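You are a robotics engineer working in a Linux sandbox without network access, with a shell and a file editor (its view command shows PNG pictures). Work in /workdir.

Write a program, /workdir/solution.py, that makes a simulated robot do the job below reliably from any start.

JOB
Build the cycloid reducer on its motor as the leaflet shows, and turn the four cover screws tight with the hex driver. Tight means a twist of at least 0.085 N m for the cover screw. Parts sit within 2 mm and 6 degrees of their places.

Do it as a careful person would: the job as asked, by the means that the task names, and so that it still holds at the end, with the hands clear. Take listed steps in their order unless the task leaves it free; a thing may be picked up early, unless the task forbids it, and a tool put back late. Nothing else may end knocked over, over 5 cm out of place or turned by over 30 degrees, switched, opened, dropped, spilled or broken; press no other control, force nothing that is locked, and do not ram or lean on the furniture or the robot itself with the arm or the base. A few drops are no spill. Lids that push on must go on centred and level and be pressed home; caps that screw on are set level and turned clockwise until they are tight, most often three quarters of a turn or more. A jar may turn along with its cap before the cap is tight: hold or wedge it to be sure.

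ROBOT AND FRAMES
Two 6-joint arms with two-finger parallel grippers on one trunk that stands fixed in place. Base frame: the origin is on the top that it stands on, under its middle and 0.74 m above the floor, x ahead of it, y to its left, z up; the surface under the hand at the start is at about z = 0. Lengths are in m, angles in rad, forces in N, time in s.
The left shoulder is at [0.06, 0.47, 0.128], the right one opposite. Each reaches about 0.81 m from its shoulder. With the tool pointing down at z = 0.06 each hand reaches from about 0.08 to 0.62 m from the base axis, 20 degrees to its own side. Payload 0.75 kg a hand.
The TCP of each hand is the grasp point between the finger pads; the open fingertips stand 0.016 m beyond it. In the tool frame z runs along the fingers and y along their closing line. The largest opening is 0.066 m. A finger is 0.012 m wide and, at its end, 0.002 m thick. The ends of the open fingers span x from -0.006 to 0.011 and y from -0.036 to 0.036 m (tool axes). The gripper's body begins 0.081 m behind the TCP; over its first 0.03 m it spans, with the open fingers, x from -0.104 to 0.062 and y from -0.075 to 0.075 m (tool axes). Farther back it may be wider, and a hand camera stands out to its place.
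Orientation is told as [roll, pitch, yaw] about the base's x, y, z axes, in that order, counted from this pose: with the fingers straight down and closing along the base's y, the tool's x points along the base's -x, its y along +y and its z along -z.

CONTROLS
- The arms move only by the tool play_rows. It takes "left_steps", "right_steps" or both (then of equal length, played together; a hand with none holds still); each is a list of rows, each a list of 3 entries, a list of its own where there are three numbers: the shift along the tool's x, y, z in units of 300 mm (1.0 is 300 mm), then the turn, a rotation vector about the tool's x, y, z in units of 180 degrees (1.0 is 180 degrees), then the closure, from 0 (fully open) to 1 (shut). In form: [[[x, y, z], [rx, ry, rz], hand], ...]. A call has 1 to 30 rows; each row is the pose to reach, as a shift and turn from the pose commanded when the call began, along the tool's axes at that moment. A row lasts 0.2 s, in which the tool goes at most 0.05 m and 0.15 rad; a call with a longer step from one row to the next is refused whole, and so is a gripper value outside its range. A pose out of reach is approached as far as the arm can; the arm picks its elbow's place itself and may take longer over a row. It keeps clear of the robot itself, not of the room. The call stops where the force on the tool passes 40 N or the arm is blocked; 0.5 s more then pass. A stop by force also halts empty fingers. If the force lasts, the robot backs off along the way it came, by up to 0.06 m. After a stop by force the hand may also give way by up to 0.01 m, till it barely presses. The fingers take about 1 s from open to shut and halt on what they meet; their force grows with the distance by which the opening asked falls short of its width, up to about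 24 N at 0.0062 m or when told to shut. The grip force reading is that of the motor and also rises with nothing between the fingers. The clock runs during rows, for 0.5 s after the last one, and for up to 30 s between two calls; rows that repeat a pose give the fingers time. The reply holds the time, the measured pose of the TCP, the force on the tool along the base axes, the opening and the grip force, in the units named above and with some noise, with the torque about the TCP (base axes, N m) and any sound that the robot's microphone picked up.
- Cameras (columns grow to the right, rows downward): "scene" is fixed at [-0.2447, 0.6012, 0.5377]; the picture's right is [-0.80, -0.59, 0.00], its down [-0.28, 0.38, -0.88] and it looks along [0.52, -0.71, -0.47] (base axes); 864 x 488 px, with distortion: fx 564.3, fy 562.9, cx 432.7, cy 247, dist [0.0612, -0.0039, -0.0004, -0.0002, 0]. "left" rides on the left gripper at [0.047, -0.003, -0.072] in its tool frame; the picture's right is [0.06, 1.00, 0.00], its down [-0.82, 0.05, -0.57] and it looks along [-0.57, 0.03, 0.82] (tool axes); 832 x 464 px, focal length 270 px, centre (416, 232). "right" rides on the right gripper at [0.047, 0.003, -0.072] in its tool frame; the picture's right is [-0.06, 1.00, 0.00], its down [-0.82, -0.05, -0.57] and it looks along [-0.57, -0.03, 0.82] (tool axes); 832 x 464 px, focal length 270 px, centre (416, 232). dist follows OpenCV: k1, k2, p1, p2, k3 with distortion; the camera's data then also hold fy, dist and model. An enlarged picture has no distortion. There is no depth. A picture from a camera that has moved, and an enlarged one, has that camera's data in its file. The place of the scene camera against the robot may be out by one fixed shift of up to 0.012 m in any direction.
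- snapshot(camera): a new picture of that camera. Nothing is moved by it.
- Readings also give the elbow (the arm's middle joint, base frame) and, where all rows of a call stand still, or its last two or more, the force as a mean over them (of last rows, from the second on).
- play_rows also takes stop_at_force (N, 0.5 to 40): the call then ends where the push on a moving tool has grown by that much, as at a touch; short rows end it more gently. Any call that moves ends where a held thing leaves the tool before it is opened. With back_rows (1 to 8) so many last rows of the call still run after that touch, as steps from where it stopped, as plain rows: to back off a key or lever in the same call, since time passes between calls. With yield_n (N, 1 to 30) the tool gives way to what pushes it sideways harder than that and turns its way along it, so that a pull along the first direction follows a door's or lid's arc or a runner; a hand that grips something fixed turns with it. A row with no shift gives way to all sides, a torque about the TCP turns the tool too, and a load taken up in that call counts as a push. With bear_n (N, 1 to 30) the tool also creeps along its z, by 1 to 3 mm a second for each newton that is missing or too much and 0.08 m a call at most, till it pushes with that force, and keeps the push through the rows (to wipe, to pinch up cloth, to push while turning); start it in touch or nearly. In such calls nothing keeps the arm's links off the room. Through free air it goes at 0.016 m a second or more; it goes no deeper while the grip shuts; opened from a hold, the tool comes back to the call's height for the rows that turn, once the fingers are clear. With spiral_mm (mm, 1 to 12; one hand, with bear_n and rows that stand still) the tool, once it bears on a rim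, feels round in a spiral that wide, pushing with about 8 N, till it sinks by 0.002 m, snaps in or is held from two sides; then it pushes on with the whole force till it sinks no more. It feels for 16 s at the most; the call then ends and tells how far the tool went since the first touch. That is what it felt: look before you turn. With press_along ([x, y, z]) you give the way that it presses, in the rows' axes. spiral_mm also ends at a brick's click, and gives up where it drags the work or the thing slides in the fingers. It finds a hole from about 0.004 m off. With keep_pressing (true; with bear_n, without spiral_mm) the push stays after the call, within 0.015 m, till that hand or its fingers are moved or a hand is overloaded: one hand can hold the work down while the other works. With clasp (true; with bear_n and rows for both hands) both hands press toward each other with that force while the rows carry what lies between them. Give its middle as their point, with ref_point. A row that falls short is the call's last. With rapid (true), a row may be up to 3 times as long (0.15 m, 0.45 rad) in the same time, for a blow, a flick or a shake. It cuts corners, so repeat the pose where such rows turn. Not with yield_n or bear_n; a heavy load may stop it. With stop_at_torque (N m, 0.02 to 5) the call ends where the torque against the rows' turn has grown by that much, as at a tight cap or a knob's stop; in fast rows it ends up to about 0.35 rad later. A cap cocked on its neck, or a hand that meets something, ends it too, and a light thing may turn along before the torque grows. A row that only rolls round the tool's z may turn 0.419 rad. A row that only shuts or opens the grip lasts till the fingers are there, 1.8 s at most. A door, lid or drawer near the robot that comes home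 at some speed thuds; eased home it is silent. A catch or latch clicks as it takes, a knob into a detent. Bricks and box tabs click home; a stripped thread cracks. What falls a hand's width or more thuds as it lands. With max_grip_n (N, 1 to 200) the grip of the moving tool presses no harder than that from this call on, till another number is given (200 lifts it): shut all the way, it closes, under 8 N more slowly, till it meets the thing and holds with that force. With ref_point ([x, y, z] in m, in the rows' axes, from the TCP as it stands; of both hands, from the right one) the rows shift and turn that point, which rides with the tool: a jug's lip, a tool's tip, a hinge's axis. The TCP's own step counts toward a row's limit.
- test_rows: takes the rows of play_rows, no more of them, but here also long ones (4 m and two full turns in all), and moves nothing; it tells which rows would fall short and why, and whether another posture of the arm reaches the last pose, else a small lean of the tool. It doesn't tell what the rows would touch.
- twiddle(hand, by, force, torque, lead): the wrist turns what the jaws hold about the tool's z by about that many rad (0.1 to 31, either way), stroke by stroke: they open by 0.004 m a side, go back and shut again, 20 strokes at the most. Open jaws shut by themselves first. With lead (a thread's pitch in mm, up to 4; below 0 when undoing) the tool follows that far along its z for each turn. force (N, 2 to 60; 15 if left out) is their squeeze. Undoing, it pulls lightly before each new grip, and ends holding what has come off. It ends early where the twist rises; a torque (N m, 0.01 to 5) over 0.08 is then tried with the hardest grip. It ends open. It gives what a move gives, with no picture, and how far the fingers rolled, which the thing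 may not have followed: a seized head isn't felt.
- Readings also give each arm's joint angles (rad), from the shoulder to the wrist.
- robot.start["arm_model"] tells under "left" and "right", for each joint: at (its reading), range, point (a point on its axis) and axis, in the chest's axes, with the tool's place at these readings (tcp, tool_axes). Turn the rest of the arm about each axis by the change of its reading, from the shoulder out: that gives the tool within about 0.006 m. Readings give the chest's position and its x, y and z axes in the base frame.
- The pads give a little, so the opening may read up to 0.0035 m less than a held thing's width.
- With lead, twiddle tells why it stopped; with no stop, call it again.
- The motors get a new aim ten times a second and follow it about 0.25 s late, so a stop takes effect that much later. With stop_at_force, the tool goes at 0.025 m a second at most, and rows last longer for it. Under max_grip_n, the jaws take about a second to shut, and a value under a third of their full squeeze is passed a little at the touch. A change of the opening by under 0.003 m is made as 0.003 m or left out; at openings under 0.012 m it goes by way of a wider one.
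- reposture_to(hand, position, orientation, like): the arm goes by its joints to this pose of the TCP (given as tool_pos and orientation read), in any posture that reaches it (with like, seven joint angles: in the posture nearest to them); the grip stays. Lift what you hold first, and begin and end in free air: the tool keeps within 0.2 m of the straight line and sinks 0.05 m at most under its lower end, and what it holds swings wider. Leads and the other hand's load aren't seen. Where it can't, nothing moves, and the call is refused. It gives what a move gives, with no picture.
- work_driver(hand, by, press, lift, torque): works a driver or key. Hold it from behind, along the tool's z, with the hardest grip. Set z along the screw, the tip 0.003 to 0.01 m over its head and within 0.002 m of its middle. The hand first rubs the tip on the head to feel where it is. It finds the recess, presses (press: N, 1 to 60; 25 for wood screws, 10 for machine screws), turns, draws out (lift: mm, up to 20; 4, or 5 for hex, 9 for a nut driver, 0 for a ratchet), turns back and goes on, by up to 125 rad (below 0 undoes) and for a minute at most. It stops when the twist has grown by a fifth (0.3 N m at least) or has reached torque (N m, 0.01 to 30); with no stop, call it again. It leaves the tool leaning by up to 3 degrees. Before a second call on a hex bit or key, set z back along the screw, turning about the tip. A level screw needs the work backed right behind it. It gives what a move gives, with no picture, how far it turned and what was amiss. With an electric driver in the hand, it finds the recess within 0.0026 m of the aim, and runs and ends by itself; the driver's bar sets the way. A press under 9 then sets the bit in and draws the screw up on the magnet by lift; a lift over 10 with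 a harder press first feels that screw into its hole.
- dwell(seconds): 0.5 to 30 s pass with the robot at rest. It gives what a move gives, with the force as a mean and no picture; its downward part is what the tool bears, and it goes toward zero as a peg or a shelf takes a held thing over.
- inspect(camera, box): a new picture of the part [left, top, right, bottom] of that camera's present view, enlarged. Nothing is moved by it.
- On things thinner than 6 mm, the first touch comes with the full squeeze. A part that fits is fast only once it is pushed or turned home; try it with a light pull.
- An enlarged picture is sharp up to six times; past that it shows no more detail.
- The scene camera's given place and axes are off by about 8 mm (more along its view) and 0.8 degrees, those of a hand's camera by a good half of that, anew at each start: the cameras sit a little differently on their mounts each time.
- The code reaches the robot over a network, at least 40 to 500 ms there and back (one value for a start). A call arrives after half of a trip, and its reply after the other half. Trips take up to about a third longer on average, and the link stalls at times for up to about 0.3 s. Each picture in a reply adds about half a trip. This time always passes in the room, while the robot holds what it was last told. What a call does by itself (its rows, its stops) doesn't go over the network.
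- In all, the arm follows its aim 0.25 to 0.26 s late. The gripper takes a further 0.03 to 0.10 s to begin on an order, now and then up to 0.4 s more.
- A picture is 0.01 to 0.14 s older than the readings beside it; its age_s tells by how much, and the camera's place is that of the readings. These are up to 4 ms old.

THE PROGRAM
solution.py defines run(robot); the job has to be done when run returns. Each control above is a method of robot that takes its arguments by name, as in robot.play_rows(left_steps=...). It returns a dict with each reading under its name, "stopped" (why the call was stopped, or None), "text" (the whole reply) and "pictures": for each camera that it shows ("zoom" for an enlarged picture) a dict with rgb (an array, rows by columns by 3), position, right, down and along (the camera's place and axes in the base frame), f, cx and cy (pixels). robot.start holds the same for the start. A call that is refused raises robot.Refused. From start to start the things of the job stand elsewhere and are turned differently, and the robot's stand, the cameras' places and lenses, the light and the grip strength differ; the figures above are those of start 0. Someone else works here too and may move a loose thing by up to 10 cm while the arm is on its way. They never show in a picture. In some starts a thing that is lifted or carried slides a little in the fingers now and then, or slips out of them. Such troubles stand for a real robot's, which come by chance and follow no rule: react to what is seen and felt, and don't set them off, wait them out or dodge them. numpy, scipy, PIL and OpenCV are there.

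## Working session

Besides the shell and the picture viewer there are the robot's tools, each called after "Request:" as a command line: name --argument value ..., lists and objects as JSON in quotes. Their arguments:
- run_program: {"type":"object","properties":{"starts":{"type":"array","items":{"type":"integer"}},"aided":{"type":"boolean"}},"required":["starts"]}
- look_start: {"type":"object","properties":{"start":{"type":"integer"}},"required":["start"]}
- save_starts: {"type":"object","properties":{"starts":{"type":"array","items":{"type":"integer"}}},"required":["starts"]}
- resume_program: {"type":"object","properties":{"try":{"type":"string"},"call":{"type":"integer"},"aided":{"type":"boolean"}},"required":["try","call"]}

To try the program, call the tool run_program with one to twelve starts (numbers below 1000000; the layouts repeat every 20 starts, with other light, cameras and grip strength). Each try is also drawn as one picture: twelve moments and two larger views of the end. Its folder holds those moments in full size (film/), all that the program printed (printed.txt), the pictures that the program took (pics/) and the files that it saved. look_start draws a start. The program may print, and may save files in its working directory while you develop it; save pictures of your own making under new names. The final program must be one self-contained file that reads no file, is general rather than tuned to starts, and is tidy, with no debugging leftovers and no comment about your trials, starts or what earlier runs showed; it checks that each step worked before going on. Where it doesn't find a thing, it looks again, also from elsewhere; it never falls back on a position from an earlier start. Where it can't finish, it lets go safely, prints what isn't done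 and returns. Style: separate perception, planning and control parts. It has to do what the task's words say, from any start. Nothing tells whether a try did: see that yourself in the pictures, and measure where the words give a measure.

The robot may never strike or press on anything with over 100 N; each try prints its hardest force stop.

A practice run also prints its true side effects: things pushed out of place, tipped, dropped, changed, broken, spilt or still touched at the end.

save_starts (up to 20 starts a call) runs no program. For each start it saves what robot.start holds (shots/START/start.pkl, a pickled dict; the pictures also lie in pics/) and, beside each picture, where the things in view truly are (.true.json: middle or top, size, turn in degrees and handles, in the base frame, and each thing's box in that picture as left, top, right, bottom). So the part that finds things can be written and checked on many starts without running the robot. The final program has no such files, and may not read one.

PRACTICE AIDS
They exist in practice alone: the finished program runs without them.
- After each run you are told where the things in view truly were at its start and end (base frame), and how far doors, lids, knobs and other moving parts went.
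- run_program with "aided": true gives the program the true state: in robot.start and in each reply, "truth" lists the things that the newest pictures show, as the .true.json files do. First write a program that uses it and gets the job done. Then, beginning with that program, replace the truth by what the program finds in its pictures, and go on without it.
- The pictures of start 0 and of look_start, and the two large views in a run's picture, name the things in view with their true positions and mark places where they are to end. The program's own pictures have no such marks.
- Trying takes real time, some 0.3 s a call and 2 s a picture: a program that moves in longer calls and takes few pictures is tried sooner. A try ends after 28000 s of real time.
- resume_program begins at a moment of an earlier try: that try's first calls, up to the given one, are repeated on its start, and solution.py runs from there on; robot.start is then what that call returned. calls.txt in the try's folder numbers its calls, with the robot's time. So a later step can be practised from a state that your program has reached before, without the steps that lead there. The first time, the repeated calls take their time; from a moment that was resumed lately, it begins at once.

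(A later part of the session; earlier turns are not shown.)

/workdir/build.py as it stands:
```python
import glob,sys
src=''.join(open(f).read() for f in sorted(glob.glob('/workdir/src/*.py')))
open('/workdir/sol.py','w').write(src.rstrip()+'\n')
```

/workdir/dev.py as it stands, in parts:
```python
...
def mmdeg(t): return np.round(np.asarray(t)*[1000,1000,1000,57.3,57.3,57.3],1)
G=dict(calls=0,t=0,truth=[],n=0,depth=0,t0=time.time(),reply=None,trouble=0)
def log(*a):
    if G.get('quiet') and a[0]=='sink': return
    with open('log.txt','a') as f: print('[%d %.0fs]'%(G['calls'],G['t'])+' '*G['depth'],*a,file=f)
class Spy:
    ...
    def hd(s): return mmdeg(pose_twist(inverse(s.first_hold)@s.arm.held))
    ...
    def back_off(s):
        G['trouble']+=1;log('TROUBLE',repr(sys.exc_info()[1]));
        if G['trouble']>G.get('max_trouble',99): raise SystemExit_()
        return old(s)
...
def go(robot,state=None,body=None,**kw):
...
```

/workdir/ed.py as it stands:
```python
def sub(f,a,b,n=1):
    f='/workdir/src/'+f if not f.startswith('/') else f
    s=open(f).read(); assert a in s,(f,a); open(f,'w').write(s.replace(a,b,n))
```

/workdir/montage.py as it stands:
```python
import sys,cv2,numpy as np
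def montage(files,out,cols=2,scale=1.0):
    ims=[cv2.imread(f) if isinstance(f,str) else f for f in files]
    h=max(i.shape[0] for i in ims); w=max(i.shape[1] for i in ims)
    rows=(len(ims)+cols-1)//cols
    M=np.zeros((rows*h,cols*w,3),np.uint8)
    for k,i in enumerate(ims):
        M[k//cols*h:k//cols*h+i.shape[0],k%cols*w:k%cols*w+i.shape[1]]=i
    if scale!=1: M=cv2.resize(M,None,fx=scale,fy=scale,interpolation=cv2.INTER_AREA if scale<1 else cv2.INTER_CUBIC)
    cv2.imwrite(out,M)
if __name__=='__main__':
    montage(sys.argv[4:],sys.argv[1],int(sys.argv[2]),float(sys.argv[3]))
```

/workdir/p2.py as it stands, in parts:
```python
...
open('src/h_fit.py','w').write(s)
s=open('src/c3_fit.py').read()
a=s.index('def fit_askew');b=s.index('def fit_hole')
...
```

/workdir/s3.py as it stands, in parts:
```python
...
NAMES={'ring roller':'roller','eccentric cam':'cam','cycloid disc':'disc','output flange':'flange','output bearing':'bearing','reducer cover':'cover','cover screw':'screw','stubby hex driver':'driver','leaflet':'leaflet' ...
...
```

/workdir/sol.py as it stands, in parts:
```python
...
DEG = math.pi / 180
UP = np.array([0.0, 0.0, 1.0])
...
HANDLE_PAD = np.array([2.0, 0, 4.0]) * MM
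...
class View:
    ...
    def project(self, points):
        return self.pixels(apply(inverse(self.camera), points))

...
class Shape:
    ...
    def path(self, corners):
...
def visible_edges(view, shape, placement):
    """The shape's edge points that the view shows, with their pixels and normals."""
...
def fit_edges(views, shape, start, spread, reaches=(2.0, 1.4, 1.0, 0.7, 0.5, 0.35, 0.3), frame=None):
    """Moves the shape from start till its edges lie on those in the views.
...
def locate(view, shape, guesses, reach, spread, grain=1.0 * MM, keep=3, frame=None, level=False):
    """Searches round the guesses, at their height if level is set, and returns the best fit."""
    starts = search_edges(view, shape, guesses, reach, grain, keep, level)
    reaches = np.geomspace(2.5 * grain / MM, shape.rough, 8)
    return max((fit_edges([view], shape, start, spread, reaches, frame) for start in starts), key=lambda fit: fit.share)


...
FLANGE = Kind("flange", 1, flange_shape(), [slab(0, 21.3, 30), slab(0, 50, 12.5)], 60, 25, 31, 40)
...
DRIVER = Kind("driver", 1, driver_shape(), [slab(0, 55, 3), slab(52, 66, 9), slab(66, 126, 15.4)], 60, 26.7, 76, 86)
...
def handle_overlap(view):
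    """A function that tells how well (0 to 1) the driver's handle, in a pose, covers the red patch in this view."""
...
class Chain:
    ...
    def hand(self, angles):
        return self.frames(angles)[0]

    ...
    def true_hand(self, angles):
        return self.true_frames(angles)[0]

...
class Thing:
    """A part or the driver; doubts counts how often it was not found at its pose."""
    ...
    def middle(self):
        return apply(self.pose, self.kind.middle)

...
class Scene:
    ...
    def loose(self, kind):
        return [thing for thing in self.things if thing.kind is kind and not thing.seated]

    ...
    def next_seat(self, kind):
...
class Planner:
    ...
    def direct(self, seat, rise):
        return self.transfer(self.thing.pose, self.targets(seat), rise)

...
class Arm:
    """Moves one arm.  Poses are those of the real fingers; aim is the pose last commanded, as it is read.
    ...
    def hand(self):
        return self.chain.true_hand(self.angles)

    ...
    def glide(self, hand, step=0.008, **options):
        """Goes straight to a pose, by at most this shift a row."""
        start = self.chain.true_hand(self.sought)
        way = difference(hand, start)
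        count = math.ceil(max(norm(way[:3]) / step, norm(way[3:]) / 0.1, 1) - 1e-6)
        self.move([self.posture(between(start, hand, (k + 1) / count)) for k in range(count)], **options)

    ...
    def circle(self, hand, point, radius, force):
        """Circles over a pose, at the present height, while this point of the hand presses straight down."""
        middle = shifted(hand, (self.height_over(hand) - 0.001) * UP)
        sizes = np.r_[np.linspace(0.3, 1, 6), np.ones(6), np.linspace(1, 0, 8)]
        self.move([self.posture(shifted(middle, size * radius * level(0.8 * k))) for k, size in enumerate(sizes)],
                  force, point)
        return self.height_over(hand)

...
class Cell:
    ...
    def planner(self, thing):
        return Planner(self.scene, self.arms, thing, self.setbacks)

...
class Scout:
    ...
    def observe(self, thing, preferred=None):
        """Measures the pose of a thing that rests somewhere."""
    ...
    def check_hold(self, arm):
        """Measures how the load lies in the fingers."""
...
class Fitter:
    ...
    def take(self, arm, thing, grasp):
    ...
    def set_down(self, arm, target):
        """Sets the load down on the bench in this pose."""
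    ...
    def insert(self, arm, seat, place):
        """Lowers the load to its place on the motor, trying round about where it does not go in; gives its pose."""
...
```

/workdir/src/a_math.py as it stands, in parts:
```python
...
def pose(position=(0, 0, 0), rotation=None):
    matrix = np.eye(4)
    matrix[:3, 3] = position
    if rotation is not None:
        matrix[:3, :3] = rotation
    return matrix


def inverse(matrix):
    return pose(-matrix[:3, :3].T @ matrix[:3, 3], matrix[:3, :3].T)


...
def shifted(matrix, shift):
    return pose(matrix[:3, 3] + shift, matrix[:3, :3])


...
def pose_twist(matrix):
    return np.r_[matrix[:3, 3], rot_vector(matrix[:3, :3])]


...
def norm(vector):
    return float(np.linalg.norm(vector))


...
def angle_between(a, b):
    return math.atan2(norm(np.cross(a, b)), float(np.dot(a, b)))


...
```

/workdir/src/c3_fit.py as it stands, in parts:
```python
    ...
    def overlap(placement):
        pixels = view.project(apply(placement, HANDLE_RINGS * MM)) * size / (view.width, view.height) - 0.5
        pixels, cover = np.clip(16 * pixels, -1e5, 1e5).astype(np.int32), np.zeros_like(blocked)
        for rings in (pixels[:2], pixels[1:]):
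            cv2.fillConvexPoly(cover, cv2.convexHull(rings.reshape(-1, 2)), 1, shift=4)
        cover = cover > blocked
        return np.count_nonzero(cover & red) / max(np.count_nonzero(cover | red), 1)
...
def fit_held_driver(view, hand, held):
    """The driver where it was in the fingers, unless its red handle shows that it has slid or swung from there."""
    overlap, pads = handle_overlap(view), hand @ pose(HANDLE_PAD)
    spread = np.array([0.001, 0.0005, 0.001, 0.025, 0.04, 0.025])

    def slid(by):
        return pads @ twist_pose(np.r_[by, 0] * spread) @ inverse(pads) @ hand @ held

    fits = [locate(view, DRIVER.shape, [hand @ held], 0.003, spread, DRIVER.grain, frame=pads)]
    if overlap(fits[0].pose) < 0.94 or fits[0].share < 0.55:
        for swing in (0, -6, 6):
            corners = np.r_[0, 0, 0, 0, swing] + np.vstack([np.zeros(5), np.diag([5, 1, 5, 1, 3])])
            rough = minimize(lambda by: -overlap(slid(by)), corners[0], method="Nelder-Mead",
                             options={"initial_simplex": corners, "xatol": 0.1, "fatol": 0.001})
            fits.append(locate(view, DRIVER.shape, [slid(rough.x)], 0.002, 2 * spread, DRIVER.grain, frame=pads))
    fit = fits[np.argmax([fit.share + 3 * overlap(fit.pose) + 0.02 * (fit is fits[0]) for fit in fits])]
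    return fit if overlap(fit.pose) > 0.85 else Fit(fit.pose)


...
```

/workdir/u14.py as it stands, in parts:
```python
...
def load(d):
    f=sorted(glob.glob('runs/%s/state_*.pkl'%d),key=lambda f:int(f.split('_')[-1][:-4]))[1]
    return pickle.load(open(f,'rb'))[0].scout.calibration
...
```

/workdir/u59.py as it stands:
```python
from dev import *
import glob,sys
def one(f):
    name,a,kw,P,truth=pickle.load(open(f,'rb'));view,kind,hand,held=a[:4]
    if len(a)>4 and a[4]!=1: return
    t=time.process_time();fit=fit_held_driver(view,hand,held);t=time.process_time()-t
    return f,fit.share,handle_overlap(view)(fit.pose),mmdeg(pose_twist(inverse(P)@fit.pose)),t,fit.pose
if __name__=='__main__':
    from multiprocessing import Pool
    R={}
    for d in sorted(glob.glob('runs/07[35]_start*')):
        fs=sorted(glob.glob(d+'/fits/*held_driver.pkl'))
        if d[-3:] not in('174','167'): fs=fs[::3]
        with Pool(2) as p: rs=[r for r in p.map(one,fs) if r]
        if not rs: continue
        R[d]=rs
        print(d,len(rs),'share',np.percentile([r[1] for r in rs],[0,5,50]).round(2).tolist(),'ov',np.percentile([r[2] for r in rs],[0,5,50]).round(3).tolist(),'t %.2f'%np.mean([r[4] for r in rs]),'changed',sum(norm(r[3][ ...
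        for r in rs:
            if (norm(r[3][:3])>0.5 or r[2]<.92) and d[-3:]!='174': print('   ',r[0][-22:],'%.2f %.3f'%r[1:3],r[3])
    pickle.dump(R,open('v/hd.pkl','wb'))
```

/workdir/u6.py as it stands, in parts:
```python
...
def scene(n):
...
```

```bash
cd /workdir && python3 - <<'E'
from ed import sub
sub('c3_fit.py','''    fits = [locate(view, DRIVER.shape, [hand @ held], 0.003, spread, DRIVER.grain, frame=pads)]
    if overlap(fits[0].pose) < 0.94 or fits[0].share < 0.55:
''','''    fits = [fit_edges([view], DRIVER.shape, hand @ held, spread, np.geomspace(1.5, 0.3, 7), pads),
            locate(view, DRIVER.shape, [hand @ held], 0.003, spread, DRIVER.grain, frame=pads)]
    if overlap(fits[0].pose) < 0.95 or fits[0].share < 0.55:
''')
sub('c3_fit.py','0.02 * (fit is fits[0])','0.01 * (fit is fits[0])')
E
python3 build.py; python3 u59.py 2>&1 | cut -c1-200 | head -40
```

```text
runs/073_start140 7 share [0.76, 0.77, 0.81] ov [0.891, 0.894, 0.942] t 0.16 changed 1
    ts/167_held_driver.pkl 0.80 0.899 [ 0.9  1.5 -5.5  1.2 -0.8  0.4]
    ts/171_held_driver.pkl 0.81 0.891 [ 0. -0.  0. -0. -0.  0.]
runs/073_start143 54 share [0.66, 0.68, 0.74] ov [0.952, 0.956, 0.964] t 0.08 changed 0
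runs/073_start146 42 share [0.65, 0.67, 0.76] ov [0.9, 0.952, 0.962] t 0.08 changed 3
    ts/144_held_driver.pkl 0.74 0.966 [-1.6  2.8 -0.1  2.7  1.6  0.5]
    ts/149_held_driver.pkl 0.73 0.966 [ 0.8 -1.5 -0.9 -0.7 -0.4  0. ]
    ts/167_held_driver.pkl 0.75 0.964 [-1.   1.7 -0.3  1.8  1.1  0.5]
    ts/303_held_driver.pkl 0.78 0.900 [ 0.  0.  0.  0. -0.  0.]
runs/073_start148 25 share [0.63, 0.68, 0.75] ov [0.945, 0.946, 0.973] t 0.09 changed 2
    ts/150_held_driver.pkl 0.75 0.973 [ 0.7  1.1  0.   0.8 -0.5 -0.1]
    ts/205_held_driver.pkl 0.68 0.949 [ 0.4  0.6 -1.5 -0.1  0.1  0.2]
runs/073_start156 16 share [0.65, 0.66, 0.69] ov [0.948, 0.954, 0.964] t 0.09 changed 2
    ts/139_held_driver.pkl 0.66 0.968 [ 0.6 -1.   0.  -0.7 -0.4 -0.1]
    ts/175_held_driver.pkl 0.69 0.948 [ 1.1 -1.8 -4.2  0.9  0.5 -0.5]
runs/075_start162 49 share [0.67, 0.69, 0.73] ov [0.954, 0.958, 0.971] t 0.08 changed 2
    ts/236_held_driver.pkl 0.72 0.970 [ 0.3 -0.6 -1.3  0.3  0.1 -0.1]
    ts/239_held_driver.pkl 0.74 0.969 [ 0.2 -0.3 -0.6  0.2  0.1 -0.1]
runs/075_start164 50 share [0.66, 0.67, 0.72] ov [0.952, 0.958, 0.963] t 0.08 changed 1
    ts/154_held_driver.pkl 0.76 0.964 [ 1.  -1.9 -3.  -1.1 -0.6 -0.2]
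runs/075_start167 210 share [0.55, 0.59, 0.67] ov [0.95, 0.963, 0.968] t 0.07 changed 4
    ts/307_held_driver.pkl 0.62 0.973 [ 0.8 -1.4 -2.4  1.3  0.6 -0.3]
    ts/353_held_driver.pkl 0.72 0.966 [ 0.3 -0.7 -1.1  0.   0.2  1. ]
    ts/354_held_driver.pkl 0.73 0.972 [ 0.3 -0.8 -1.4  0.3  0.4  0.8]
    ts/355_held_driver.pkl 0.73 0.966 [ 0.3 -0.7 -1.2  0.1  0.2  0.6]
runs/075_start170 34 share [0.61, 0.64, 0.81] ov [0.953, 0.955, 0.965] t 0.07 changed 1
    ts/191_held_driver.pkl 0.80 0.962 [ 0.7 -0.   0.   0.  -0.4  0. ]
runs/075_start171 59 share [0.65, 0.66, 0.72] ov [0.951, 0.96, 0.965] t 0.07 changed 1
    ts/285_held_driver.pkl 0.72 0.961 [ 0.5  0.8  0.2  0.6 -0.4  0.3]
runs/075_start173 50 share [0.6, 0.64, 0.74] ov [0.938, 0.957, 0.964] t 0.07 changed 5
    ts/211_held_driver.pkl 0.63 0.970 [ 0.9  1.5  0.1  0.6 -0.5  0.7]
    ts/243_held_driver.pkl 0.74 0.963 [ 0.5  0.8  0.1  0.5 -0.4  0.5]
    ts/246_held_driver.pkl 0.74 0.966 [ 0.5  0.8  0.2  0.6 -0.3  0.1]
    ts/249_held_driver.pkl 0.74 0.967 [ 0.5  0.9  0.2  0.7 -0.4  0.1]
    ts/264_held_driver.pkl 0.75 0.965 [ 0.6  1.   0.4  0.9 -0.5 -0. ]
runs/075_start174 151 share [0.57, 0.6, 0.77] ov [0.933, 0.958, 0.969] t 0.14 changed 88
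```

```bash
cd /workdir && cat src/e3_grasp.py; sed -n 70,161p src/c2_spot.py
```

```text
# ======================================================================================
# Planning: views and grasps
# ======================================================================================

TIP_CORNERS = np.array([[8.6, 0, 17.0], [-1.25, 0, 16.7]]) * MM
FULL_OPENING = 0.066
PLAY = 0.009
HOVER = 0.035

Grasp = collections.namedtuple("Grasp", "hand width cost")
Plan = collections.namedtuple("Plan", "cost arm grasp target", defaults=(math.inf, None, None, None))


class Aim:
    """How far from where it was seen a hole is to be sought, judged by the tries so far.

    reach is how far off the hole's middle a try is still likely to go in.
    """

    STEP = 0.2 * MM
    SHIFTS = np.moveaxis(np.mgrid[-20:21, -20:21, :1][..., 0], 0, 2) * STEP

    def __init__(self, reach):
        self.reach, self.belief = reach, self.near(0 * UP, 0.8 * MM)

    def near(self, shift, width):
        return np.exp(-0.5 * (np.linalg.norm((self.SHIFTS - shift)[..., :2], axis=2) / width) ** 2)

    @property
    def shift(self):
        return self.SHIFTS.reshape(-1, 3)[gaussian_filter(self.belief, (self.reach + 0.2 * MM) / self.STEP).argmax()]

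    def learn(self, shift, entered):
        chance = 0.8 * self.near(shift, self.reach)
        belief = self.belief * (chance + 0.01 if entered else 1 - chance)
        self.belief = gaussian_filter(belief / belief.sum(), 0.7)


def vantage(chain, mount, point, rotation, distance, off_axis=14 * DEG):
    """The joint angles at which the camera sees the point from this distance, clear of the fingers."""
    sight = mount[:3, 3] + distance * np.array([-math.sin(off_axis), 0, math.cos(off_axis)])
    return chain.reach(pose(point - rotation @ sight, rotation))


def survey_postures(chain, aside):
    """Postures from which one arm's camera covers its half of the bench, moved outward by aside."""
    postures = []
    for x, y, yaw, pitch in ((0.16, 0.22, 0, 0.42), (0.22, 0.22, 0, 0.2), (0.3, 0.22, 0, 0.05), (0.37, 0.22, 0, -0.12),
                             (0.42, 0.22, 0, -0.3), (0.27, 0.16, -1.1, -0.15)):
        options = (chain.reach(pose([x, (y + aside) * chain.outward, 0.32], hand_rotation(yaw * chain.outward, pitch - less)))
                   for less in (0, 0.08, 0.16, 0.24, 0.32))
        postures += [angles for angles in options if strain(chain, angles) < math.inf][:1]
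    return postures


def choose_vantage(obstacles, arm, point, distance, pitches, setbacks):
    """An easy posture from which the arm has a free view of the point, or None."""
    options = []
    for rank, pitch in enumerate(pitches):
        for yaw in YAWS:
            angles = vantage(arm.chain, arm.mount, point, hand_rotation(yaw, pitch), distance)
            if strain(arm.chain, angles) < math.inf:
                cost = strain(arm.chain, angles) + setback_cost(setbacks, arm, arm.chain.true_hand(angles))
                options.append((cost + 0.1 * rank + 0.1 * abs(angles[5]), angles))
    for _, angles in sorted(options, key=lambda option: option[0]):
        eye = apply(arm.chain.true_hand(angles), arm.mount[:3, 3])
        if obstacles.arm_gap(arm.chain, angles, FULL_OPENING) > 0.02 and not obstacles.hides(point, eye):
            return angles
    return None


def tips_below_pad(rotation):
    return ((PAD - TIP_CORNERS) @ rotation.T)[:, 2].max()


def upright_grasp(kind, yaw, pitch):
    """The hand in the frame of a standing part."""
    rotation = hand_rotation(yaw, pitch)
    return pose((kind.floor + tips_below_pad(rotation)) * UP - rotation @ PAD, rotation)


def grasps(kind, placement, rough):
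    """The ways to take a part that rests in this pose.  Rough ones do for moving it but not for fitting it."""
    axis = placement[:3, 2]
    if axis[2] > 0.6:
        in_view = {FLANGE: [-24, -30, -36, -46], SCREW: [0, -12, -24, 46, 52]}
        pitches = np.array(in_view[kind] if kind in in_view and not rough else [0, -12, 12, -24, 24, -36, 36, -46]) * DEG
        yaws = [yaw for yaw in YAWS if abs(placement[2, :3] @ level(yaw + math.pi / 2)) < 0.12]
        return [Grasp(upright_grasp(kind, yaw, pitch), kind.width, 0.8 * abs(pitch)) for pitch in pitches for yaw in yaws]
    floor = apply(placement, kind.points)[:, 2].min()
    ways = [(180, -40, 0, 0.0), (180, -32, 0, 0.4), (180, -46, 0, 0.3), (0, 32, 0, 1.2)]
    if kind is SCREW:
        ways = [(180, -32, 0, 0.0), (180, -26, 0, 0.3), (180, -38, 0, 0.5)]
    if rough:
        skews = ((0, 0), (90, 0.7), (25, 1), (-25, 1), (45, 2), (-45, 2), (68, 2), (-68, 2))
        ways += [(skew + flip, pitch, aside, cost + 0.5 * abs(pitch) * DEG + 0.6 * abs(aside)) for skew, cost in skews
                 for flip in (0, 180) for pitch in (0, -15, 15, -30, 30, -42) for aside in (0, -2.5, 2.5)]
    found = []
    for yaw, pitch, aside, cost in ways:
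        rotation, lengthwise = hand_rotation(heading(axis) + yaw * DEG, pitch * DEG), math.sin(yaw * DEG) ** 2
        centre = apply(placement, kind.hold * UP + lengthwise * (kind.middle - kind.hold * UP))
        pad = np.array([*centre[:2], max(centre[2], floor + 0.3 * MM + tips_below_pad(rotation))])
        pad += (aside * MM - (pad[2] - centre[2]) * math.tan(pitch * DEG)) * level(heading(axis) + yaw * DEG)
        width = kind.width + lengthwise * (kind.height - kind.width)
        found.append(Grasp(inverse(placement) @ pose(pad - rotation @ PAD, rotation), width, cost))
    return sorted(found, key=lambda grasp: grasp.cost)


def approach_cost(obstacles, chain, hand, opening, rise):
    """How awkward it is to come straight down to this pose from rise above it; inf where it can't be done."""
    cost, postures = 0.0, []
    for lift in (rise, 0, rise / 2):
        postures.append(chain.reach(shifted(hand, lift * UP)))
        cost = max(cost, strain(chain, postures[-1]))
        if cost == math.inf or np.abs(postures[0] - postures[-1]).max() > 0.8:
            return math.inf
    depth = -hand_spheres(round(opening, 3))[:, 2]
    wanted, spare = np.interp(depth, (-0.017, 0.0, 0.08), (0.001, 0.003, 0.007)), math.inf
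    for lift in (0.0012, 0.012, rise):
        spare = min(spare, (obstacles.hand_gaps(shifted(hand, lift * UP), opening) / wanted).min())
        if spare < 0.3:
            return math.inf
    if obstacles.arm_gap(chain, postures[0], opening) < 0.001:
        return math.inf
    return cost + 1.5 * max(0.0, 1.5 - spare) ** 2 + 0.1 * abs(postures[1][3])


class Planner:
    """Chooses arm, grasp and target for moving one thing.  setbacks are (arm, hand pose) that went wrong."""

    def __init__(self, scene, arms, thing, setbacks):
        self.scene, self.arms, self.thing, self.kind, self.setbacks = scene, arms, thing, thing.kind, setbacks
        self.obstacles, self.known = scene.obstacles(thing), {}

    def cost(self, arm, hand, width, rise):
        key = arm.side, width, rise, (hand.round(4) + 0.0).tobytes()
            self.known[key] = approach_cost(self.obstacles, arm.chain, hand, width + PLAY, rise)
            if self.known[key] < math.inf:
                self.known[key] += setback_cost(self.setbacks, arm, hand)

    def best_target(self, arm, grasp, targets, rise, start, bound=math.inf):
        """targets are (extra cost, pose), the cheapest first; start is the posture that the arm comes from."""
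        best = Plan(bound)
        for extra, target in targets:
            if extra >= best.cost:
                break
            cost = extra + self.cost(arm, target @ grasp.hand, grasp.width, rise)
            if cost < best.cost:
                cost += 0.05 * norm(arm.chain.reach(target @ grasp.hand) - start)
                best = min(best, Plan(cost, arm, grasp, target), key=lambda plan: plan.cost)
        return best

    def transfer(self, placement, targets, rise, rough=False, bound=math.inf):
        """The cheapest way from this pose to one of the targets in one grasp; no arm if none is under the bound."""
        best = Plan(bound)
        for grasp in grasps(self.kind, placement, rough):
            if grasp.cost + targets[0][0] >= best.cost:
                break
            for arm in self.arms:
                hand = placement @ grasp.hand
                cost = grasp.cost + self.cost(arm, hand, grasp.width, HOVER)
                if cost < best.cost:
                    plan = self.best_target(arm, grasp, targets, rise, arm.chain.reach(hand), best.cost - cost)
                    best = plan._replace(cost=plan.cost + cost) if plan.arm else best
        return best

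    def free_places(self):
        """Places on the bench with room all round, the roomiest first."""
        grid = np.array([(x, y, 0) for x in np.arange(0.1, 0.5, 0.01) for y in np.arange(-0.4, 0.41, 0.01)])
        room = np.minimum(*(self.obstacles.distances(grid + (0, 0, z)).min(0) + z / 2 for z in (0.002, 0.05)))
        merit = np.minimum(room - self.kind.size, 0.06) - 0.05 * np.linalg.norm(grid - (0.25, 0, 0), axis=1)
        places = []
        while len(places) < 14 and merit.max() > 0.004:
            places.append(grid[merit.argmax()])
            merit[np.linalg.norm(grid - places[-1], axis=1) < 0.07] = -1
        return places

    def bench_poses(self, tilt, spin):
        """Poses on the free places, at this tilt and turned by spin about the thing's own axis."""
        return [self.kind.resting(place, yaw, tilt) @ pose(rotation=rot_z(spin))
                for place in self.free_places() for yaw in YAWS[::2]]

    def resting_poses(self):
        """Poses on the free places that differ from the present one by a turn about the vertical alone."""
        tilt = min(self.kind.tilts, key=lambda tilt: abs(math.cos(tilt) - self.thing.pose[2, 2]))
        return self.bench_poses(tilt, -heading(-self.thing.pose[2]) if 0.1 < tilt < 3.0 else 0.0)

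    def relay(self, targets, rise, bound):
        """The cheapest way to a place on the bench from where the thing can go on to one of the targets."""
        stops = [(self.transfer(stop, targets, rise, bound=bound).cost, stop) for stop in self.resting_poses()]
        stops = sorted((stop for stop in stops if stop[0] < bound), key=lambda stop: stop[0])
        return self.transfer(self.thing.pose, stops, HOVER, True, bound) if stops else Plan()

    def targets(self, seat):
        return [(0.0, seat @ turn) for turn in self.kind.turns()]

    def direct(self, seat, rise):
        return self.transfer(self.thing.pose, self.targets(seat), rise)

    def plan(self, seat, rise):
        """A plan, and whether it ends at the seat."""
        direct = self.direct(seat, rise)
        relay = self.relay(self.targets(seat), rise, min(direct.cost, 12) - 1) if direct.cost > 1.8 else Plan()
        return (relay, False) if relay.arm else (direct, True)

    def put_away(self, arm):
        """Where on the bench this arm can leave the thing that it holds: the driver as flat as the hand allows."""
        grasp = Grasp(inverse(arm.held), arm.opening, 0.0)
        if self.kind is DRIVER:
            stops = [(0.3 * slope, stop) for slope in range(0, 40, 6)
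                     for stop in self.bench_poses((90 - slope) * DEG, -heading(grasp.hand[:3, 2]))]
        else:
            stops = [(0.0, stop) for stop in self.resting_poses()]
        return self.best_target(arm, grasp, stops, HOVER, arm.angles)

    def press(self, targets, opening):
        """How to bring the open fingertips level with its top, on either side; targets are (extra cost, its pose)."""
        plans = []
        for pitch in np.array([0, -10, -20]) * DEG:
            rotation = hand_rotation(0, pitch)
            hand = pose(self.kind.height * UP - rotation @ TIP_CORNERS.mean(0), rotation)
            for arm in self.arms:
                costs = [(extra + approach_cost(self.obstacles, arm.chain, target @ hand, opening, 0.06), target)
                         for extra, target in targets]
                cost, target = min(costs, key=lambda pair: pair[0])
                cost += 3 * abs(pitch) + norm(arm.chain.shoulder - target[:3, 3])
                cost += setback_cost(self.setbacks, arm, target @ hand)
                plans.append(Plan(cost, arm, Grasp(hand, opening, 0.0), target) if cost < math.inf else Plan())
        return min(plans, key=lambda plan: plan.cost)


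def setback_cost(setbacks, arm, hand):
    return sum(2.5 * math.exp(-norm(difference(hand, other) / np.repeat((0.06, 0.6), 3)) ** 2)
               for culprit, other in setbacks if culprit is arm)


    return oblong(-11, 5, 2.3)(x, y) | oblong(5, 10.5, 4.3)(x, y)


# kind: half its size and the grain (mm), the turns to try, the least score, and its patches,
# each with colour, height (mm), region and weight.
PATTERNS = {
    "roller": (17, 1.0, [0], 0.3, [("brass", 16, annulus(4.0, 6.3), 1), ("bench", 8, annulus(12, 16), 1.5)]),
    "cam": (22, 1.5, [0], 0.35, [("red", 17, annulus(7, 11), 1), ("ground", 8, annulus(17, 21), 1)]),
    "disc": (50, 3.0, [0], 0.4, [("orange", 8, annulus(0, 38), 1), ("ground", 4, annulus(43, 49), 0.5)]),
    "flange": (46, 2.0, [0], 0.3, [("dark", 16, annulus(0, 28), 2), ("ground", 16, annulus(36, 45), 1)]),
    "bearing": (32, 1.5, [0], 0.4, [("grey", 12, annulus(13, 20), 1), ("ground", 6, annulus(26, 31), 1.5),
                                    ("bench", 6, annulus(0, 7), 0.3)]),
    "cover": (84, 3.0, np.arange(0, 90, 6), 0.5, [("blue", 5, cross(80, 8), 1), ("blue", 15, annulus(21, 26), 0.3)]),
    "screw": (20, 1.0, np.arange(0, 360, 15), 0.4,
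              [("black", 4, screw_patch, 1), ("ground", 4, frame(oblong(-14, 14, 7), oblong(-18, 18, 11)), 2),
               ("ground", 4, frame(oblong(-11, 2, 4.2), oblong(-11, 2, 6.5)), 0.4)]),
    "driver": (26, 2.0, [0], 0.6, [("red", 128, annulus(8, 13), 1), ("ground", 128, annulus(20, 25), 0.15)]),
    "rack": (102, 2.0, np.arange(0, 180, 3), 0.5,
             [("brass", 16, oblong(-88, 88, 11), 1), ("bench", 8, frame(oblong(-93, 93, 15), oblong(-99, 99, 21)), 0.5)]),
    "leaflet": (240, 5.0, np.arange(-30, 31, 2), 0.3,
                [("pale", 4, oblong(2, 14, 208), 1), ("bench", 0, oblong(-18, -4, 208), 0.5),
                 ("bench", 0, frame(oblong(0, 16, 220), oblong(0, 16, 238)), 1)]),
    "motor": (104, 4.0, np.arange(0, 90, 10), 0.4, [("pale", 60, oblong(-60, 60, 60), 1), ("dull", 60, annulus(92, 104), 2)]),
}


def bench_window(view, margin):
    """The least and the greatest x and y of the bench that the view shows from steeply enough."""
    eye = view.camera[:3, 3]
    border = view.on_level([(x, y) for x in (0, view.width) for y in (0, view.height)], 0.0)[:, :2]
    return (np.maximum(border.min(0) - margin, eye[:2] - 0.1 - 0.8 * eye[2]),
            np.minimum(border.max(0) + margin, eye[:2] + 0.1 + 0.8 * eye[2]))


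def level_map(view, image, height, corner, grain, cells):
    """The image as it lies on a level plane; rows run along y and columns along x."""
    to_world = np.array([[grain, 0, corner[0]], [0, grain, corner[1]], [0, 0, height], [0, 0, 1]])
    lens = np.array([[view.f, 0, view.middle[0] - 0.5], [0, view.f, view.middle[1] - 0.5], [0, 0, 1]])
    to_image = lens @ inverse(view.camera)[:3] @ to_world
    flat = cv2.warpPerspective(image, to_image, cells, flags=cv2.INTER_LINEAR | cv2.WARP_INVERSE_MAP)
    ahead = to_image[2, 0] * np.arange(cells[0]) + to_image[2, 1] * np.arange(cells[1])[:, None] + to_image[2, 2]
    return flat * (ahead > 0).astype(np.float32)


@functools.cache
def stencils(kind):
    """For each patch of a pattern, its kernels at all the turns."""
    half, grain, turns, _, patches = PATTERNS[kind]
    x, y = np.meshgrid(*[np.arange(-round(half / grain), round(half / grain) + 1) * grain] * 2)
    cos, sin = (f(np.radians(turns))[:, None, None] for f in (np.cos, np.sin))
    regions = [region(x * cos + y * sin, y * cos - x * sin) for _, _, region, _ in patches]
    return [(region / region.sum((1, 2), keepdims=True)).astype(np.float32) for region in regions]


def pattern_score(kind, maps, kernels):
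    score = 1
    for layers, kernel, (_, _, _, weight) in zip(maps, kernels, PATTERNS[kind][4]):
        hits, shown = (cv2.filter2D(layer, -1, kernel, borderType=cv2.BORDER_CONSTANT) for layer in layers)
        score = score * np.maximum(hits / np.maximum(shown, 0.8), 0) ** weight
    return score


def spot(views, kind):
    """Places on the bench that look like this kind of thing in the views taken together, as (score, pose)."""
    half, grain, turns, least, patches = PATTERNS[kind]
    size = round(half / grain)
    borders = np.vstack([bench_window(view, half * MM) for view in views])
    corner = borders.min(0)
    cells = tuple(np.maximum((borders.max(0) - corner) / (grain * MM), 4).astype(int).tolist())
    maps = []
    for colour, height, _, _ in patches:
        hits, shown = (sum(level_map(view, view.colours[name], height * MM, corner, grain * MM, cells) for view in views)
                       for name in (colour, "any"))
        maps.append([hits / np.maximum(shown, 1), np.minimum(shown, 1)])
    kernels = [kernel.mean(0) for kernel in stencils(kind)]
    rough = pattern_score(kind, maps, kernels)
    found = []
    for _ in range(12):
        row, column = np.unravel_index(rough.argmax(), rough.shape)
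        if rough[row, column] < least * (0.4 if len(turns) > 1 else 1):
            break
        cv2.circle(rough, (int(column), int(row)), size, 0, -1)
        span = round(1.4 * size)
        top, left = max(0, row - span), max(0, column - span)
        near = [[layer[top:row + span, left:column + span] for layer in layers] for layers in maps]
        scores = np.array([pattern_score(kind, near, kernels) for kernels in zip(*stencils(kind))])
        turn, row, column = np.unravel_index(scores.argmax(), scores.shape)
        place = pose([*(corner + np.array([left + column, top + row]) * grain * MM), 0], rot_z(turns[turn] * DEG))
        if scores.max() > least and all(norm(place[:2, 3] - other[:2, 3]) > 0.6 * half * MM for _, other in found):
            found.append((float(scores.max()), place))
    return sorted(found, key=lambda item: -item[0])
```

```bash
cd /workdir && cat > u61.py <<'E'
from dev import *
R=pickle.load(open('v/hd.pkl','rb'));k=0
for d,rs in R.items():
    for r in rs:
        if norm(r[3][:2])>1.2 and abs(r[3][2])<1 and d[-3:]!='174':
            name,a,kw,P,truth=pickle.load(open(r[0],'rb'));view,kind,hand,held=a[:4];ov=handle_overlap(view)
            sp=np.array([0.001, 0.0005, 0.001, 0.025, 0.04, 0.025]);pads=hand@pose(HANDLE_PAD)
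            f=fit_edges([view],DRIVER.shape,P,sp,[.3],pads)
            print(k,d[-3:],r[0].split('/')[-1][:3],'| old',mmdeg(pose_twist(inverse(hand@held)@P)),'%.3f %.3f'%(f.share,ov(P)),'| new',mmdeg(pose_twist(inverse(hand@held)@r[5])),'%.3f %.3f'%r[1:3])
            c=view.project(P[:3,3]).astype(int);ims=[]
            for Q in (P,r[5]):
                im=cv2.resize(view.rgb[...,::-1],None,fx=4,fy=4,interpolation=cv2.INTER_CUBIC)
                for u in visible_edges(view,DRIVER.shape,Q)[1]: cv2.circle(im,tuple((u*4).astype(int).tolist()),1,(255,0,255),-1)
                im=cv2.copyMakeBorder(im,200,200,200,200,0);ims.append(im[c[1]*4+120:c[1]*4+520,c[0]*4+120:c[0]*4+280])
            cv2.imwrite('v/o%02d.png'%k,np.hstack(ims));k+=1
E
rm v/o[01]*.png; python3 u61.py | cut -c1-230;  python3 montage.py v/m.png 5 1 v/o0*.png
```

```text
0 146 144 | old [-0.5  1.1  0.   0.8  0.3 -0.3] 0.702 0.948 | new [-2.1  3.9  0.   3.5  1.9  0.2] 0.738 0.966
1 146 149 | old [-2.7  4.7  1.   3.7  2.2  0.5] 0.717 0.948 | new [-1.9  3.2  0.1  3.   1.8  0.5] 0.727 0.966
2 146 167 | old [-0.2  0.3  0.2  0.   0.1  0.7] 0.719 0.948 | new [-1.2  2.  -0.2  1.8  1.2  1.1] 0.754 0.964
3 148 150 | old [ 0.1 -0.   0.2 -0.  -0.2  0.7] 0.734 0.969 | new [ 0.8  1.1  0.2  0.8 -0.7  0.6] 0.749 0.973
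4 173 211 | old [-1.  -1.5 -0.1 -0.6  0.5 -0.5] 0.602 0.961 | new [-0.   0.  -0.  -0.  -0.   0.2] 0.626 0.970
```

View /workdir/v/m.png

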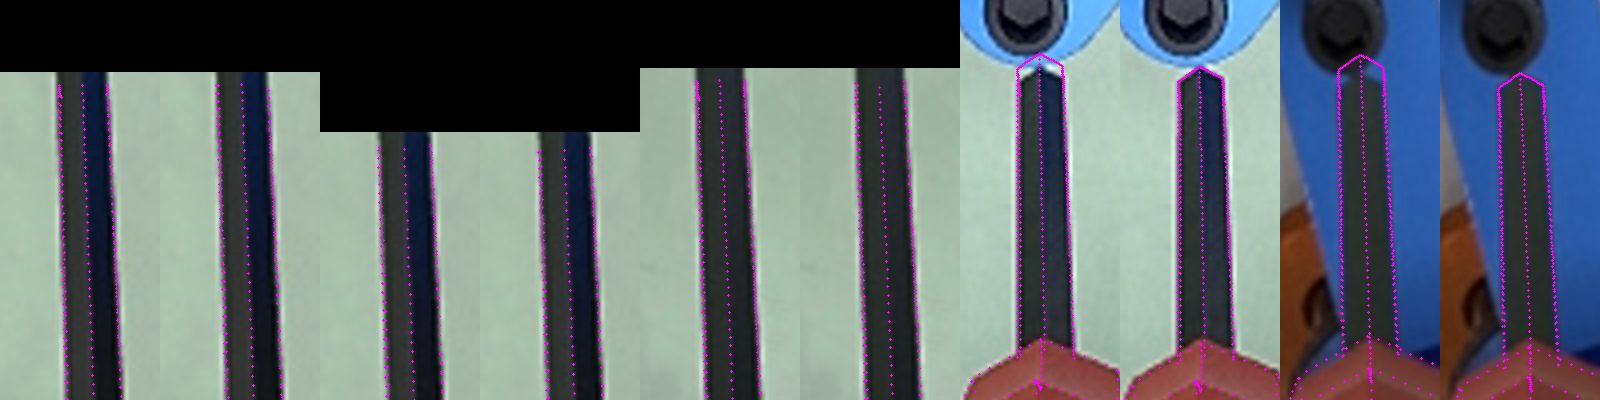

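```bash
cd /workdir && cat > u62.py <<'E'
from dev import *
R=pickle.load(open('v/hd.pkl','rb'));k=0
for d,rs in R.items():
    o=[]
    for r in rs[::4]:
        name,a,kw,P,truth=pickle.load(open(r[0],'rb'));view=a[0]
        o.append((view.f,view.middle[1],view.project(r[5][:3,3])[1],angle_between(a[2][:3,2],-r[5][:3,2])/DEG))
    o=np.array(o);print(d,o.min(0),o.max(0))
E
python3 u62.py; grep -n "take.*driver" runs/073_start146/log.txt | cut -c1-120
```

```text
runs/073_start140 [308.1 265.1 107.8   8.6] [314.2 270.4 119.7  13.4]
runs/073_start143 [278.5 239.7   0.2  31.2] [290.8 250.3  45.8  38.5]
runs/073_start146 [269.6 232.   -7.2  12.7] [304.  261.7 101.4  39.9]
runs/073_start148 [296.6 255.3  80.2  21.3] [300.7 258.8  87.4  23. ]
runs/073_start156 [306.8 264.1  72.7  26.8] [312.6 269.   83.9  29. ]
runs/075_start162 [269.6 232.   50.1  25.4] [270.9 233.1  63.6  28.9]
runs/075_start164 [298.1 256.5  36.5  33.4] [308.5 265.5  63.6  39.9]
runs/075_start167 [288.8 248.6  27.4  26.9] [313.4 269.7  83.   39.3]
runs/075_start170 [302.1 260.  102.7  13.1] [309.2 266.1 112.4  14.8]
runs/075_start171 [269.6 232.    8.1  21.8] [291.3 250.7  76.   38.3]
runs/075_start173 [284.1 244.5  11.8  20.9] [314.3 270.5  80.9  38.5]
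runs/075_start174 [269.6 232.   37.9  12.5] [321.4 276.7 139.7  42.8]
311:[822 1331s]  take right driver at [ 284. -258.   67.] lean 39 cost 0.0
514:[1315 2241s]  take right driver at [ 284. -258.   67.] lean 15 cost 0.0
681:[1771 3135s]  take right driver at [ 284. -258.   67.] lean 15 cost 0.0
```

```bash
cd /workdir && grep -n "===== flange" runs/075_start169/log.txt | head -3; awk '/===== flange/{f=1} f' runs/075_start169/log.txt | head -60 | cut -c1-250; grep -n "left the tool" runs/07*/log.txt runs/06*/log.txt | cut -c1-200
```

```text
159:[443 642s] fit ===== flange 0
169:[493 706s] fit ===== flange 0
179:[541 775s] fit ===== flange 0
[443 642s] fit ===== flange 0
[447 650s]  072_fallen_flange 0.65/528 [ 0.8  0.2  0.3  0.4  0.3 -7.2] true-err [-11.5   2.8   0.3] yaw -0.2 tilt 0 0.1s
[447 650s]  take left flange at [301. 231.  25.] lean 24 cost 0.3
[450 654s]   073_resting_flange 0.81/406 [-0.4  0.  -0.2 -0.3  0.1  0. ] true-err [-12.    2.8   0.1] yaw -0.2 tilt 0 0.0s
[453 658s]   sink -> [ 1.   0.   0.2 -0.1  0.1  0.1] trim [-0.5 -1.4 -0.2]
[461 668s]   lower -> [ 1.  -0.2  0.2 -0.1 -0.1  0.1] F[0.4, -0.8, 3.3]
[463 671s]   TEXT play_rows stopped in row 5 (left hand): the held thing left the tool; the commanded pose is now the measured one
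[463 671s] TROUBLE Stopped('stopped in row 5 (left hand): the held thing left the tool; the commanded pose is now the measured one')
[465 674s] renew_aim known False [-1.4  2.4 -5.   0.6  0.6  0.3]
[493 706s] find_parts -> {'flange': 1, 'bearing': 1, 'cover': 1, 'screw': 4}
[493 706s] fit ===== flange 0
[496 716s]  074_fallen_flange 0.60/549 [  0.3   1.5  -0.    0.4   0.5 -15.5] true-err [-11.    2.9  -0. ] yaw 0.6 tilt 0 0.1s
[496 716s]  take left flange at [295. 230.  25.] lean 25 cost 0.3
[499 724s]   075_resting_flange 0.60/428 [-0.9 -0.2 -0.2 -0.8 -0.5  0. ] true-err [-11.9   2.8   0.1] yaw 0.5 tilt 0 0.0s
[502 728s]   sink -> [ 0.8 -0.7  0.3 -0.2 -0.  -0.1] trim [-0.3 -0.1  0.3]
[510 737s]   lower -> [ 0.9 -0.7 -0.1 -0.3 -0.2 -0.2] F[-1.1, 0.7, 1.4]
[512 740s]   TEXT play_rows stopped in row 5 (left hand): the held thing left the tool; the commanded pose is now the measured one
[512 740s] TROUBLE Stopped('stopped in row 5 (left hand): the held thing left the tool; the commanded pose is now the measured one')
[514 743s] renew_aim known False [-1.8  1.7 -5.   1.   0.8 -0. ]
[541 775s] find_parts -> {'flange': 1, 'bearing': 1, 'cover': 1, 'screw': 4}
[541 775s] fit ===== flange 0
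[544 785s]  076_fallen_flange 0.61/547 [ -1.2   1.3   0.2   0.5   0.5 -16.5] true-err [-11.3   2.6   0.2] yaw 0.5 tilt 0 0.1s
[544 785s]  take left flange at [294. 230.  25.] lean 24 cost 0.3
[547 791s]   077_resting_flange 0.67/442 [-0.9 -0.3 -0.8 -0.4 -0.1 -0. ] true-err [-12.2   2.3  -0.4] yaw 0.5 tilt 0 0.0s
[550 795s]   sink -> [ 0.6  0.2  0.6  0.1 -0.2  0.3] trim [-0.1  0.1  0.2]
[558 805s]   lower -> [ 1.2 -0.3  0.1  0.1 -0.4  0.1] F[0.8, -1.5, 2.6]
[560 807s]  take -> w 24.1
[561 810s]  TEXT play_rows stopped in row 5 (left hand): the held thing left the tool; the commanded pose is now the measured one
[561 810s] TROUBLE Stopped('stopped in row 5 (left hand): the held thing left the tool; the commanded pose is now the measured one')
[563 812s] renew_aim known False [-0.5  1.2 -5.9  0.7  0.6  0.2]
[591 848s] find_parts -> {'flange': 1, 'bearing': 1, 'cover': 1, 'screw': 4}
[591 848s] fit ===== flange 0
[593 852s]  078_fallen_flange 0.19/524 [  1.1  -3.7  -0.9  -0.   -0.1 -35.3] true-err [-6.1  3.5  1.1] yaw -18.3 tilt 121 0.1s
[593 852s] TROUBLE Trouble('the flange is not where it was seen')
[619 884s] find_parts -> {'flange': 1, 'bearing': 1, 'cover': 1, 'screw': 4}
[619 884s] fit ===== flange 0
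[619 884s] TROUBLE Trouble('no clear view of the flange')
[644 916s] find_parts -> {'flange': 1, 'bearing': 1, 'cover': 1, 'screw': 4}
[644 916s] fit ===== flange 0
[647 925s]  079_fallen_flange 0.16/548 [-2.8 -8.2 -5.5  0.1 -0.  31.6] true-err [-10.7  -0.3  -3.5] yaw -11.4 tilt 121 0.1s
[647 925s] TROUBLE Trouble('the flange is not where it was seen')
[673 956s] find_parts -> {'flange': 1, 'bearing': 1, 'cover': 1, 'screw': 4}
[673 956s] fit ===== flange 0
[676 968s]  080_fallen_flange 0.11/539 [ 4.2  4.9 -9.1 -0.1  0.1 19.1] true-err [-4.5 -1.4 -7.1] yaw -23.9 tilt 121 0.1s
[676 968s] TROUBLE Trouble('the flange is not where it was seen')
[702 1000s] find_parts -> {'flange': 1, 'bearing': 1, 'cover': 1, 'screw': 4}
[702 1000s] fit ===== flange 0
[705 1010s]  081_fallen_flange 0.17/544 [ 4.8 -3.9 -1.1 -0.2 -0.2 12.3] true-err [-3.2  4.3  0.9] yaw 29.3 tilt 121 0.1s
[705 1010s] TROUBLE Trouble('the flange is not where it was seen')
[731 1042s] find_parts -> {'flange': 1, 'bearing': 1, 'cover': 1, 'screw': 4}
[731 1042s] fit ===== flange 0
[731 1042s] TROUBLE Trouble('no clear view of the flange')
[756 1074s] find_parts -> {'flange': 1, 'bearing': 1, 'cover': 1, 'screw': 4}
[756 1074s] fit ===== flange 0
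[758 1080s]  082_fallen_flange 0.16/547 [  0.5  -6.7  -3.2  -0.2   0.  -12.6] true-err [-7.4  0.8 -1.2] yaw 4.4 tilt 121 0.1s
[758 1080s] TROUBLE Trouble('the flange is not where it was seen')
[759 1082s] stow 
runs/075_start164/log.txt:206:[544 938s]  TEXT play_rows heard: thud | stopped in row 7 (right hand): the held thing left the tool; the commanded pose is now the measured one
runs/075_start164/log.txt:207:[544 938s] TROUBLE Stopped('stopped in row 7 (right hand): the held thing left the tool; the commanded pose is now the measured one')
runs/075_start169/log.txt:165:[463 671s]   TEXT play_rows stopped in row 5 (left hand): the held thing left the tool; the commanded pose is now the measured one
runs/075_start169/log.txt:166:[463 671s] TROUBLE Stopped('stopped in row 5 (left hand): the held thing left the tool; the commanded pose is now the measured one')
runs/075_start169/log.txt:175:[512 740s]   TEXT play_rows stopped in row 5 (left hand): the held thing left the tool; the commanded pose is now the measured one
runs/075_start169/log.txt:176:[512 740s] TROUBLE Stopped('stopped in row 5 (left hand): the held thing left the tool; the commanded pose is now the measured one')
runs/075_start169/log.txt:186:[561 810s]  TEXT play_rows stopped in row 5 (left hand): the held thing left the tool; the commanded pose is now the measured one
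runs/075_start169/log.txt:187:[561 810s] TROUBLE Stopped('stopped in row 5 (left hand): the held thing left the tool; the commanded pose is now the measured one')
```

```bash
cd /workdir && ls runs/075_start169/ | head -40; sed -n 458,466p runs/075_start169/calls.txt | cut -c1-250; python3 montage.py v/m.png 3 0.6 runs/075_start169/fits/07[357]_resting_flange.jpg; sed -n 150,175p dev.py
```

```text
calls.txt
film
film.png
fits
log.txt
pics
printed.txt
solution.py
state_0.pkl
state_135.pkl
state_170.pkl
state_204.pkl
state_239.pkl
state_275.pkl
state_310.pkl
state_346.pkl
state_382.pkl
state_420.pkl
state_443.pkl
state_67.pkl
state_759.pkl
458 664.1 s play_rows
459 665.4 s play_rows
460 666.6 s play_rows
461 667.7 s play_rows
462 668.8 s play_rows
463 670.9 s play_rows
464 672.0 s play_rows
465 673.6 s play_rows
466 674.5 s reposture_to
            job.__dict__.setdefault('cam_true',True);Thing.doubts=0;Arm.lens_shift=np.zeros(3)
            G['calls']=int(state.split('_')[-1][:-4])
            if body: body(job)
            else:
                Scout.get_bearings=lambda s:None;Job.__new__=lambda c,*a:job if a else object.__new__(c);Job.__init__=lambda s,r:None
                sol.run(robot)
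    except SystemExit_: print('stopped by dev')
    except Exception: log(traceback.format_exc());print(traceback.format_exc()[-600:])
    print('calls',G['calls'],'sim %.0f'%G['t'],'real %.0f'%(time.time()-G['t0']),'troubles',G['trouble'])
```

View /workdir/v/m.png

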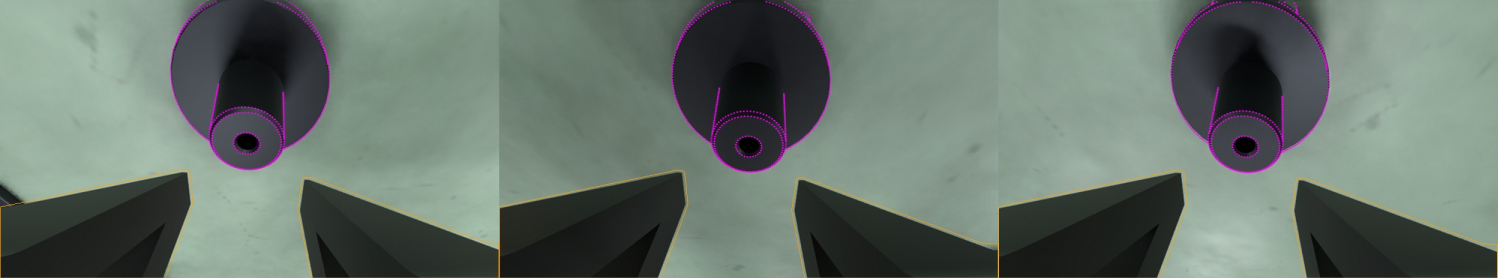

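```bash
cd /workdir && cat > solution.py <<'E'
import sys; sys.path.insert(0,'/workdir'); import dev
from dev import *
def body(job):
    old=Arm.rise
    def rise(A,h):
        if not A.load: return old(A,h)
        def show(tag):
            r=G['reply'];log(tag,'w',r[A.side+'_grip_width'],'gf',r[A.side+'_gripper_force'],r[A.side+'_force'],'z %.1f'%(A.hand[2,3]*1000))
            try: job.scout.check_hold(A)
            except Trouble as t: log(t)
            log([ (t['centre'],t['tilt']) for t in G['truth'] if NAMES.get(t['name'])=='flange'])
        show('gripped')
        for k in range(4):
            A.glide(shifted(A.chain.true_hand(A.sought),0.008*UP));show('up')
    Arm.rise=rise
    for k in range(3):
        try:
            thing=job.scene.loose(FLANGE)[0]
            job.scout.observe(thing)
            seat=job.scene.next_seat(FLANGE)
            plan=job.cell.planner(thing).direct(job.scene.fixtures['motor']@seat.pose,seat.rise)
            home=thing.pose
            job.fitter.take(plan.arm,thing,plan.grasp)
            job.fitter.set_down(plan.arm,home)
        except Trouble as t:
            log('T',t);job.back_off()
            if not job.scene.loose(FLANGE): job.scene.things.append(Thing(FLANGE,home))
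def run(robot): dev.go(robot,'/workdir/runs/075_start169/state_443.pkl',body,max_real=2400)
E
```

```text
(no output)
```

Request:
resume_program --try "075_start169" --call 443 --aided true

```text
start 169: the program ran to its end; ended at 772 s after 102 calls; force stops 0; side effects: none; picture: runs/076_start169/film.png
truly, at the start (base frame, m): ring roller middle [0.629, 0.223, 0.008], turned -172.0 degrees; ring roller middle [0.245, 0.246, 0.008], turned 153.0 degrees; ring roller middle [0.269, 0.293, 0.008], turned 34.0 degrees; ring roller middle [0.304, 0.147, 0.008], turned 169.0 degrees; ring roller middle [0.369, 0.141, 0.008], turned 142.0 degrees; ring roller middle [0.325, 0.108, 0.008], turned -157.0 degrees; ring roller middle [0.198, 0.163, 0.008], turned 55.0 degrees; eccentric cam middle [0.407, -0.168, 0.009], turned -113.0 degrees; cycloid disc middle [0.438, 0.245, 0.009], turned -23.0 degrees; output flange middle [0.313, 0.228, 0.025], turned -157.0 degrees; output bearing middle [0.206, -0.085, 0.006], turned 54.0 degrees; reducer cover middle [0.383, -0.379, 0.01], turned -171.0 degrees; cover screw middle [0.198, 0.084, 0.004], turned 159.0 degrees; cover screw middle [0.141, 0.014, 0.004], turned -81.0 degrees; cover screw middle [0.173, -0.38, 0.004], turned 179.0 degrees; cover screw middle [0.263, -0.028, 0.004], turned 141.0 degrees
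truly, at the end (base frame, m): ring roller middle [0.335, -0.057, 0.068], turned 163.0 degrees; ring roller middle [0.351, 0.01, 0.068], turned 136.0 degrees; ring roller middle [0.327, -0.02, 0.068], turned -10.0 degrees; ring roller middle [0.413, -0.02, 0.068], turned 80.0 degrees; ring roller middle [0.405, -0.057, 0.068], turned 172.0 degrees; ring roller middle [0.37, -0.074, 0.068], turned 155.0 degrees; ring roller middle [0.389, 0.01, 0.068], turned 54.0 degrees; eccentric cam middle [0.37, -0.033, 0.069], turned -91.0 degrees; cycloid disc middle [0.37, -0.033, 0.069], turned -93.0 degrees; output flange middle [0.319, 0.225, 0.025], turned -158.0 degrees; output bearing middle [0.206, -0.085, 0.006], turned 54.0 degrees; reducer cover middle [0.383, -0.379, 0.01], turned -171.0 degrees; cover screw middle [0.198, 0.084, 0.004], turned 159.0 degrees; cover screw middle [0.141, 0.014, 0.004], turned -81.0 degrees; cover screw middle [0.173, -0.38, 0.004], turned 179.0 degrees; cover screw middle [0.263, -0.028, 0.004], turned 141.0 degrees
calls 545 sim 772 real 109 troubles 1
```

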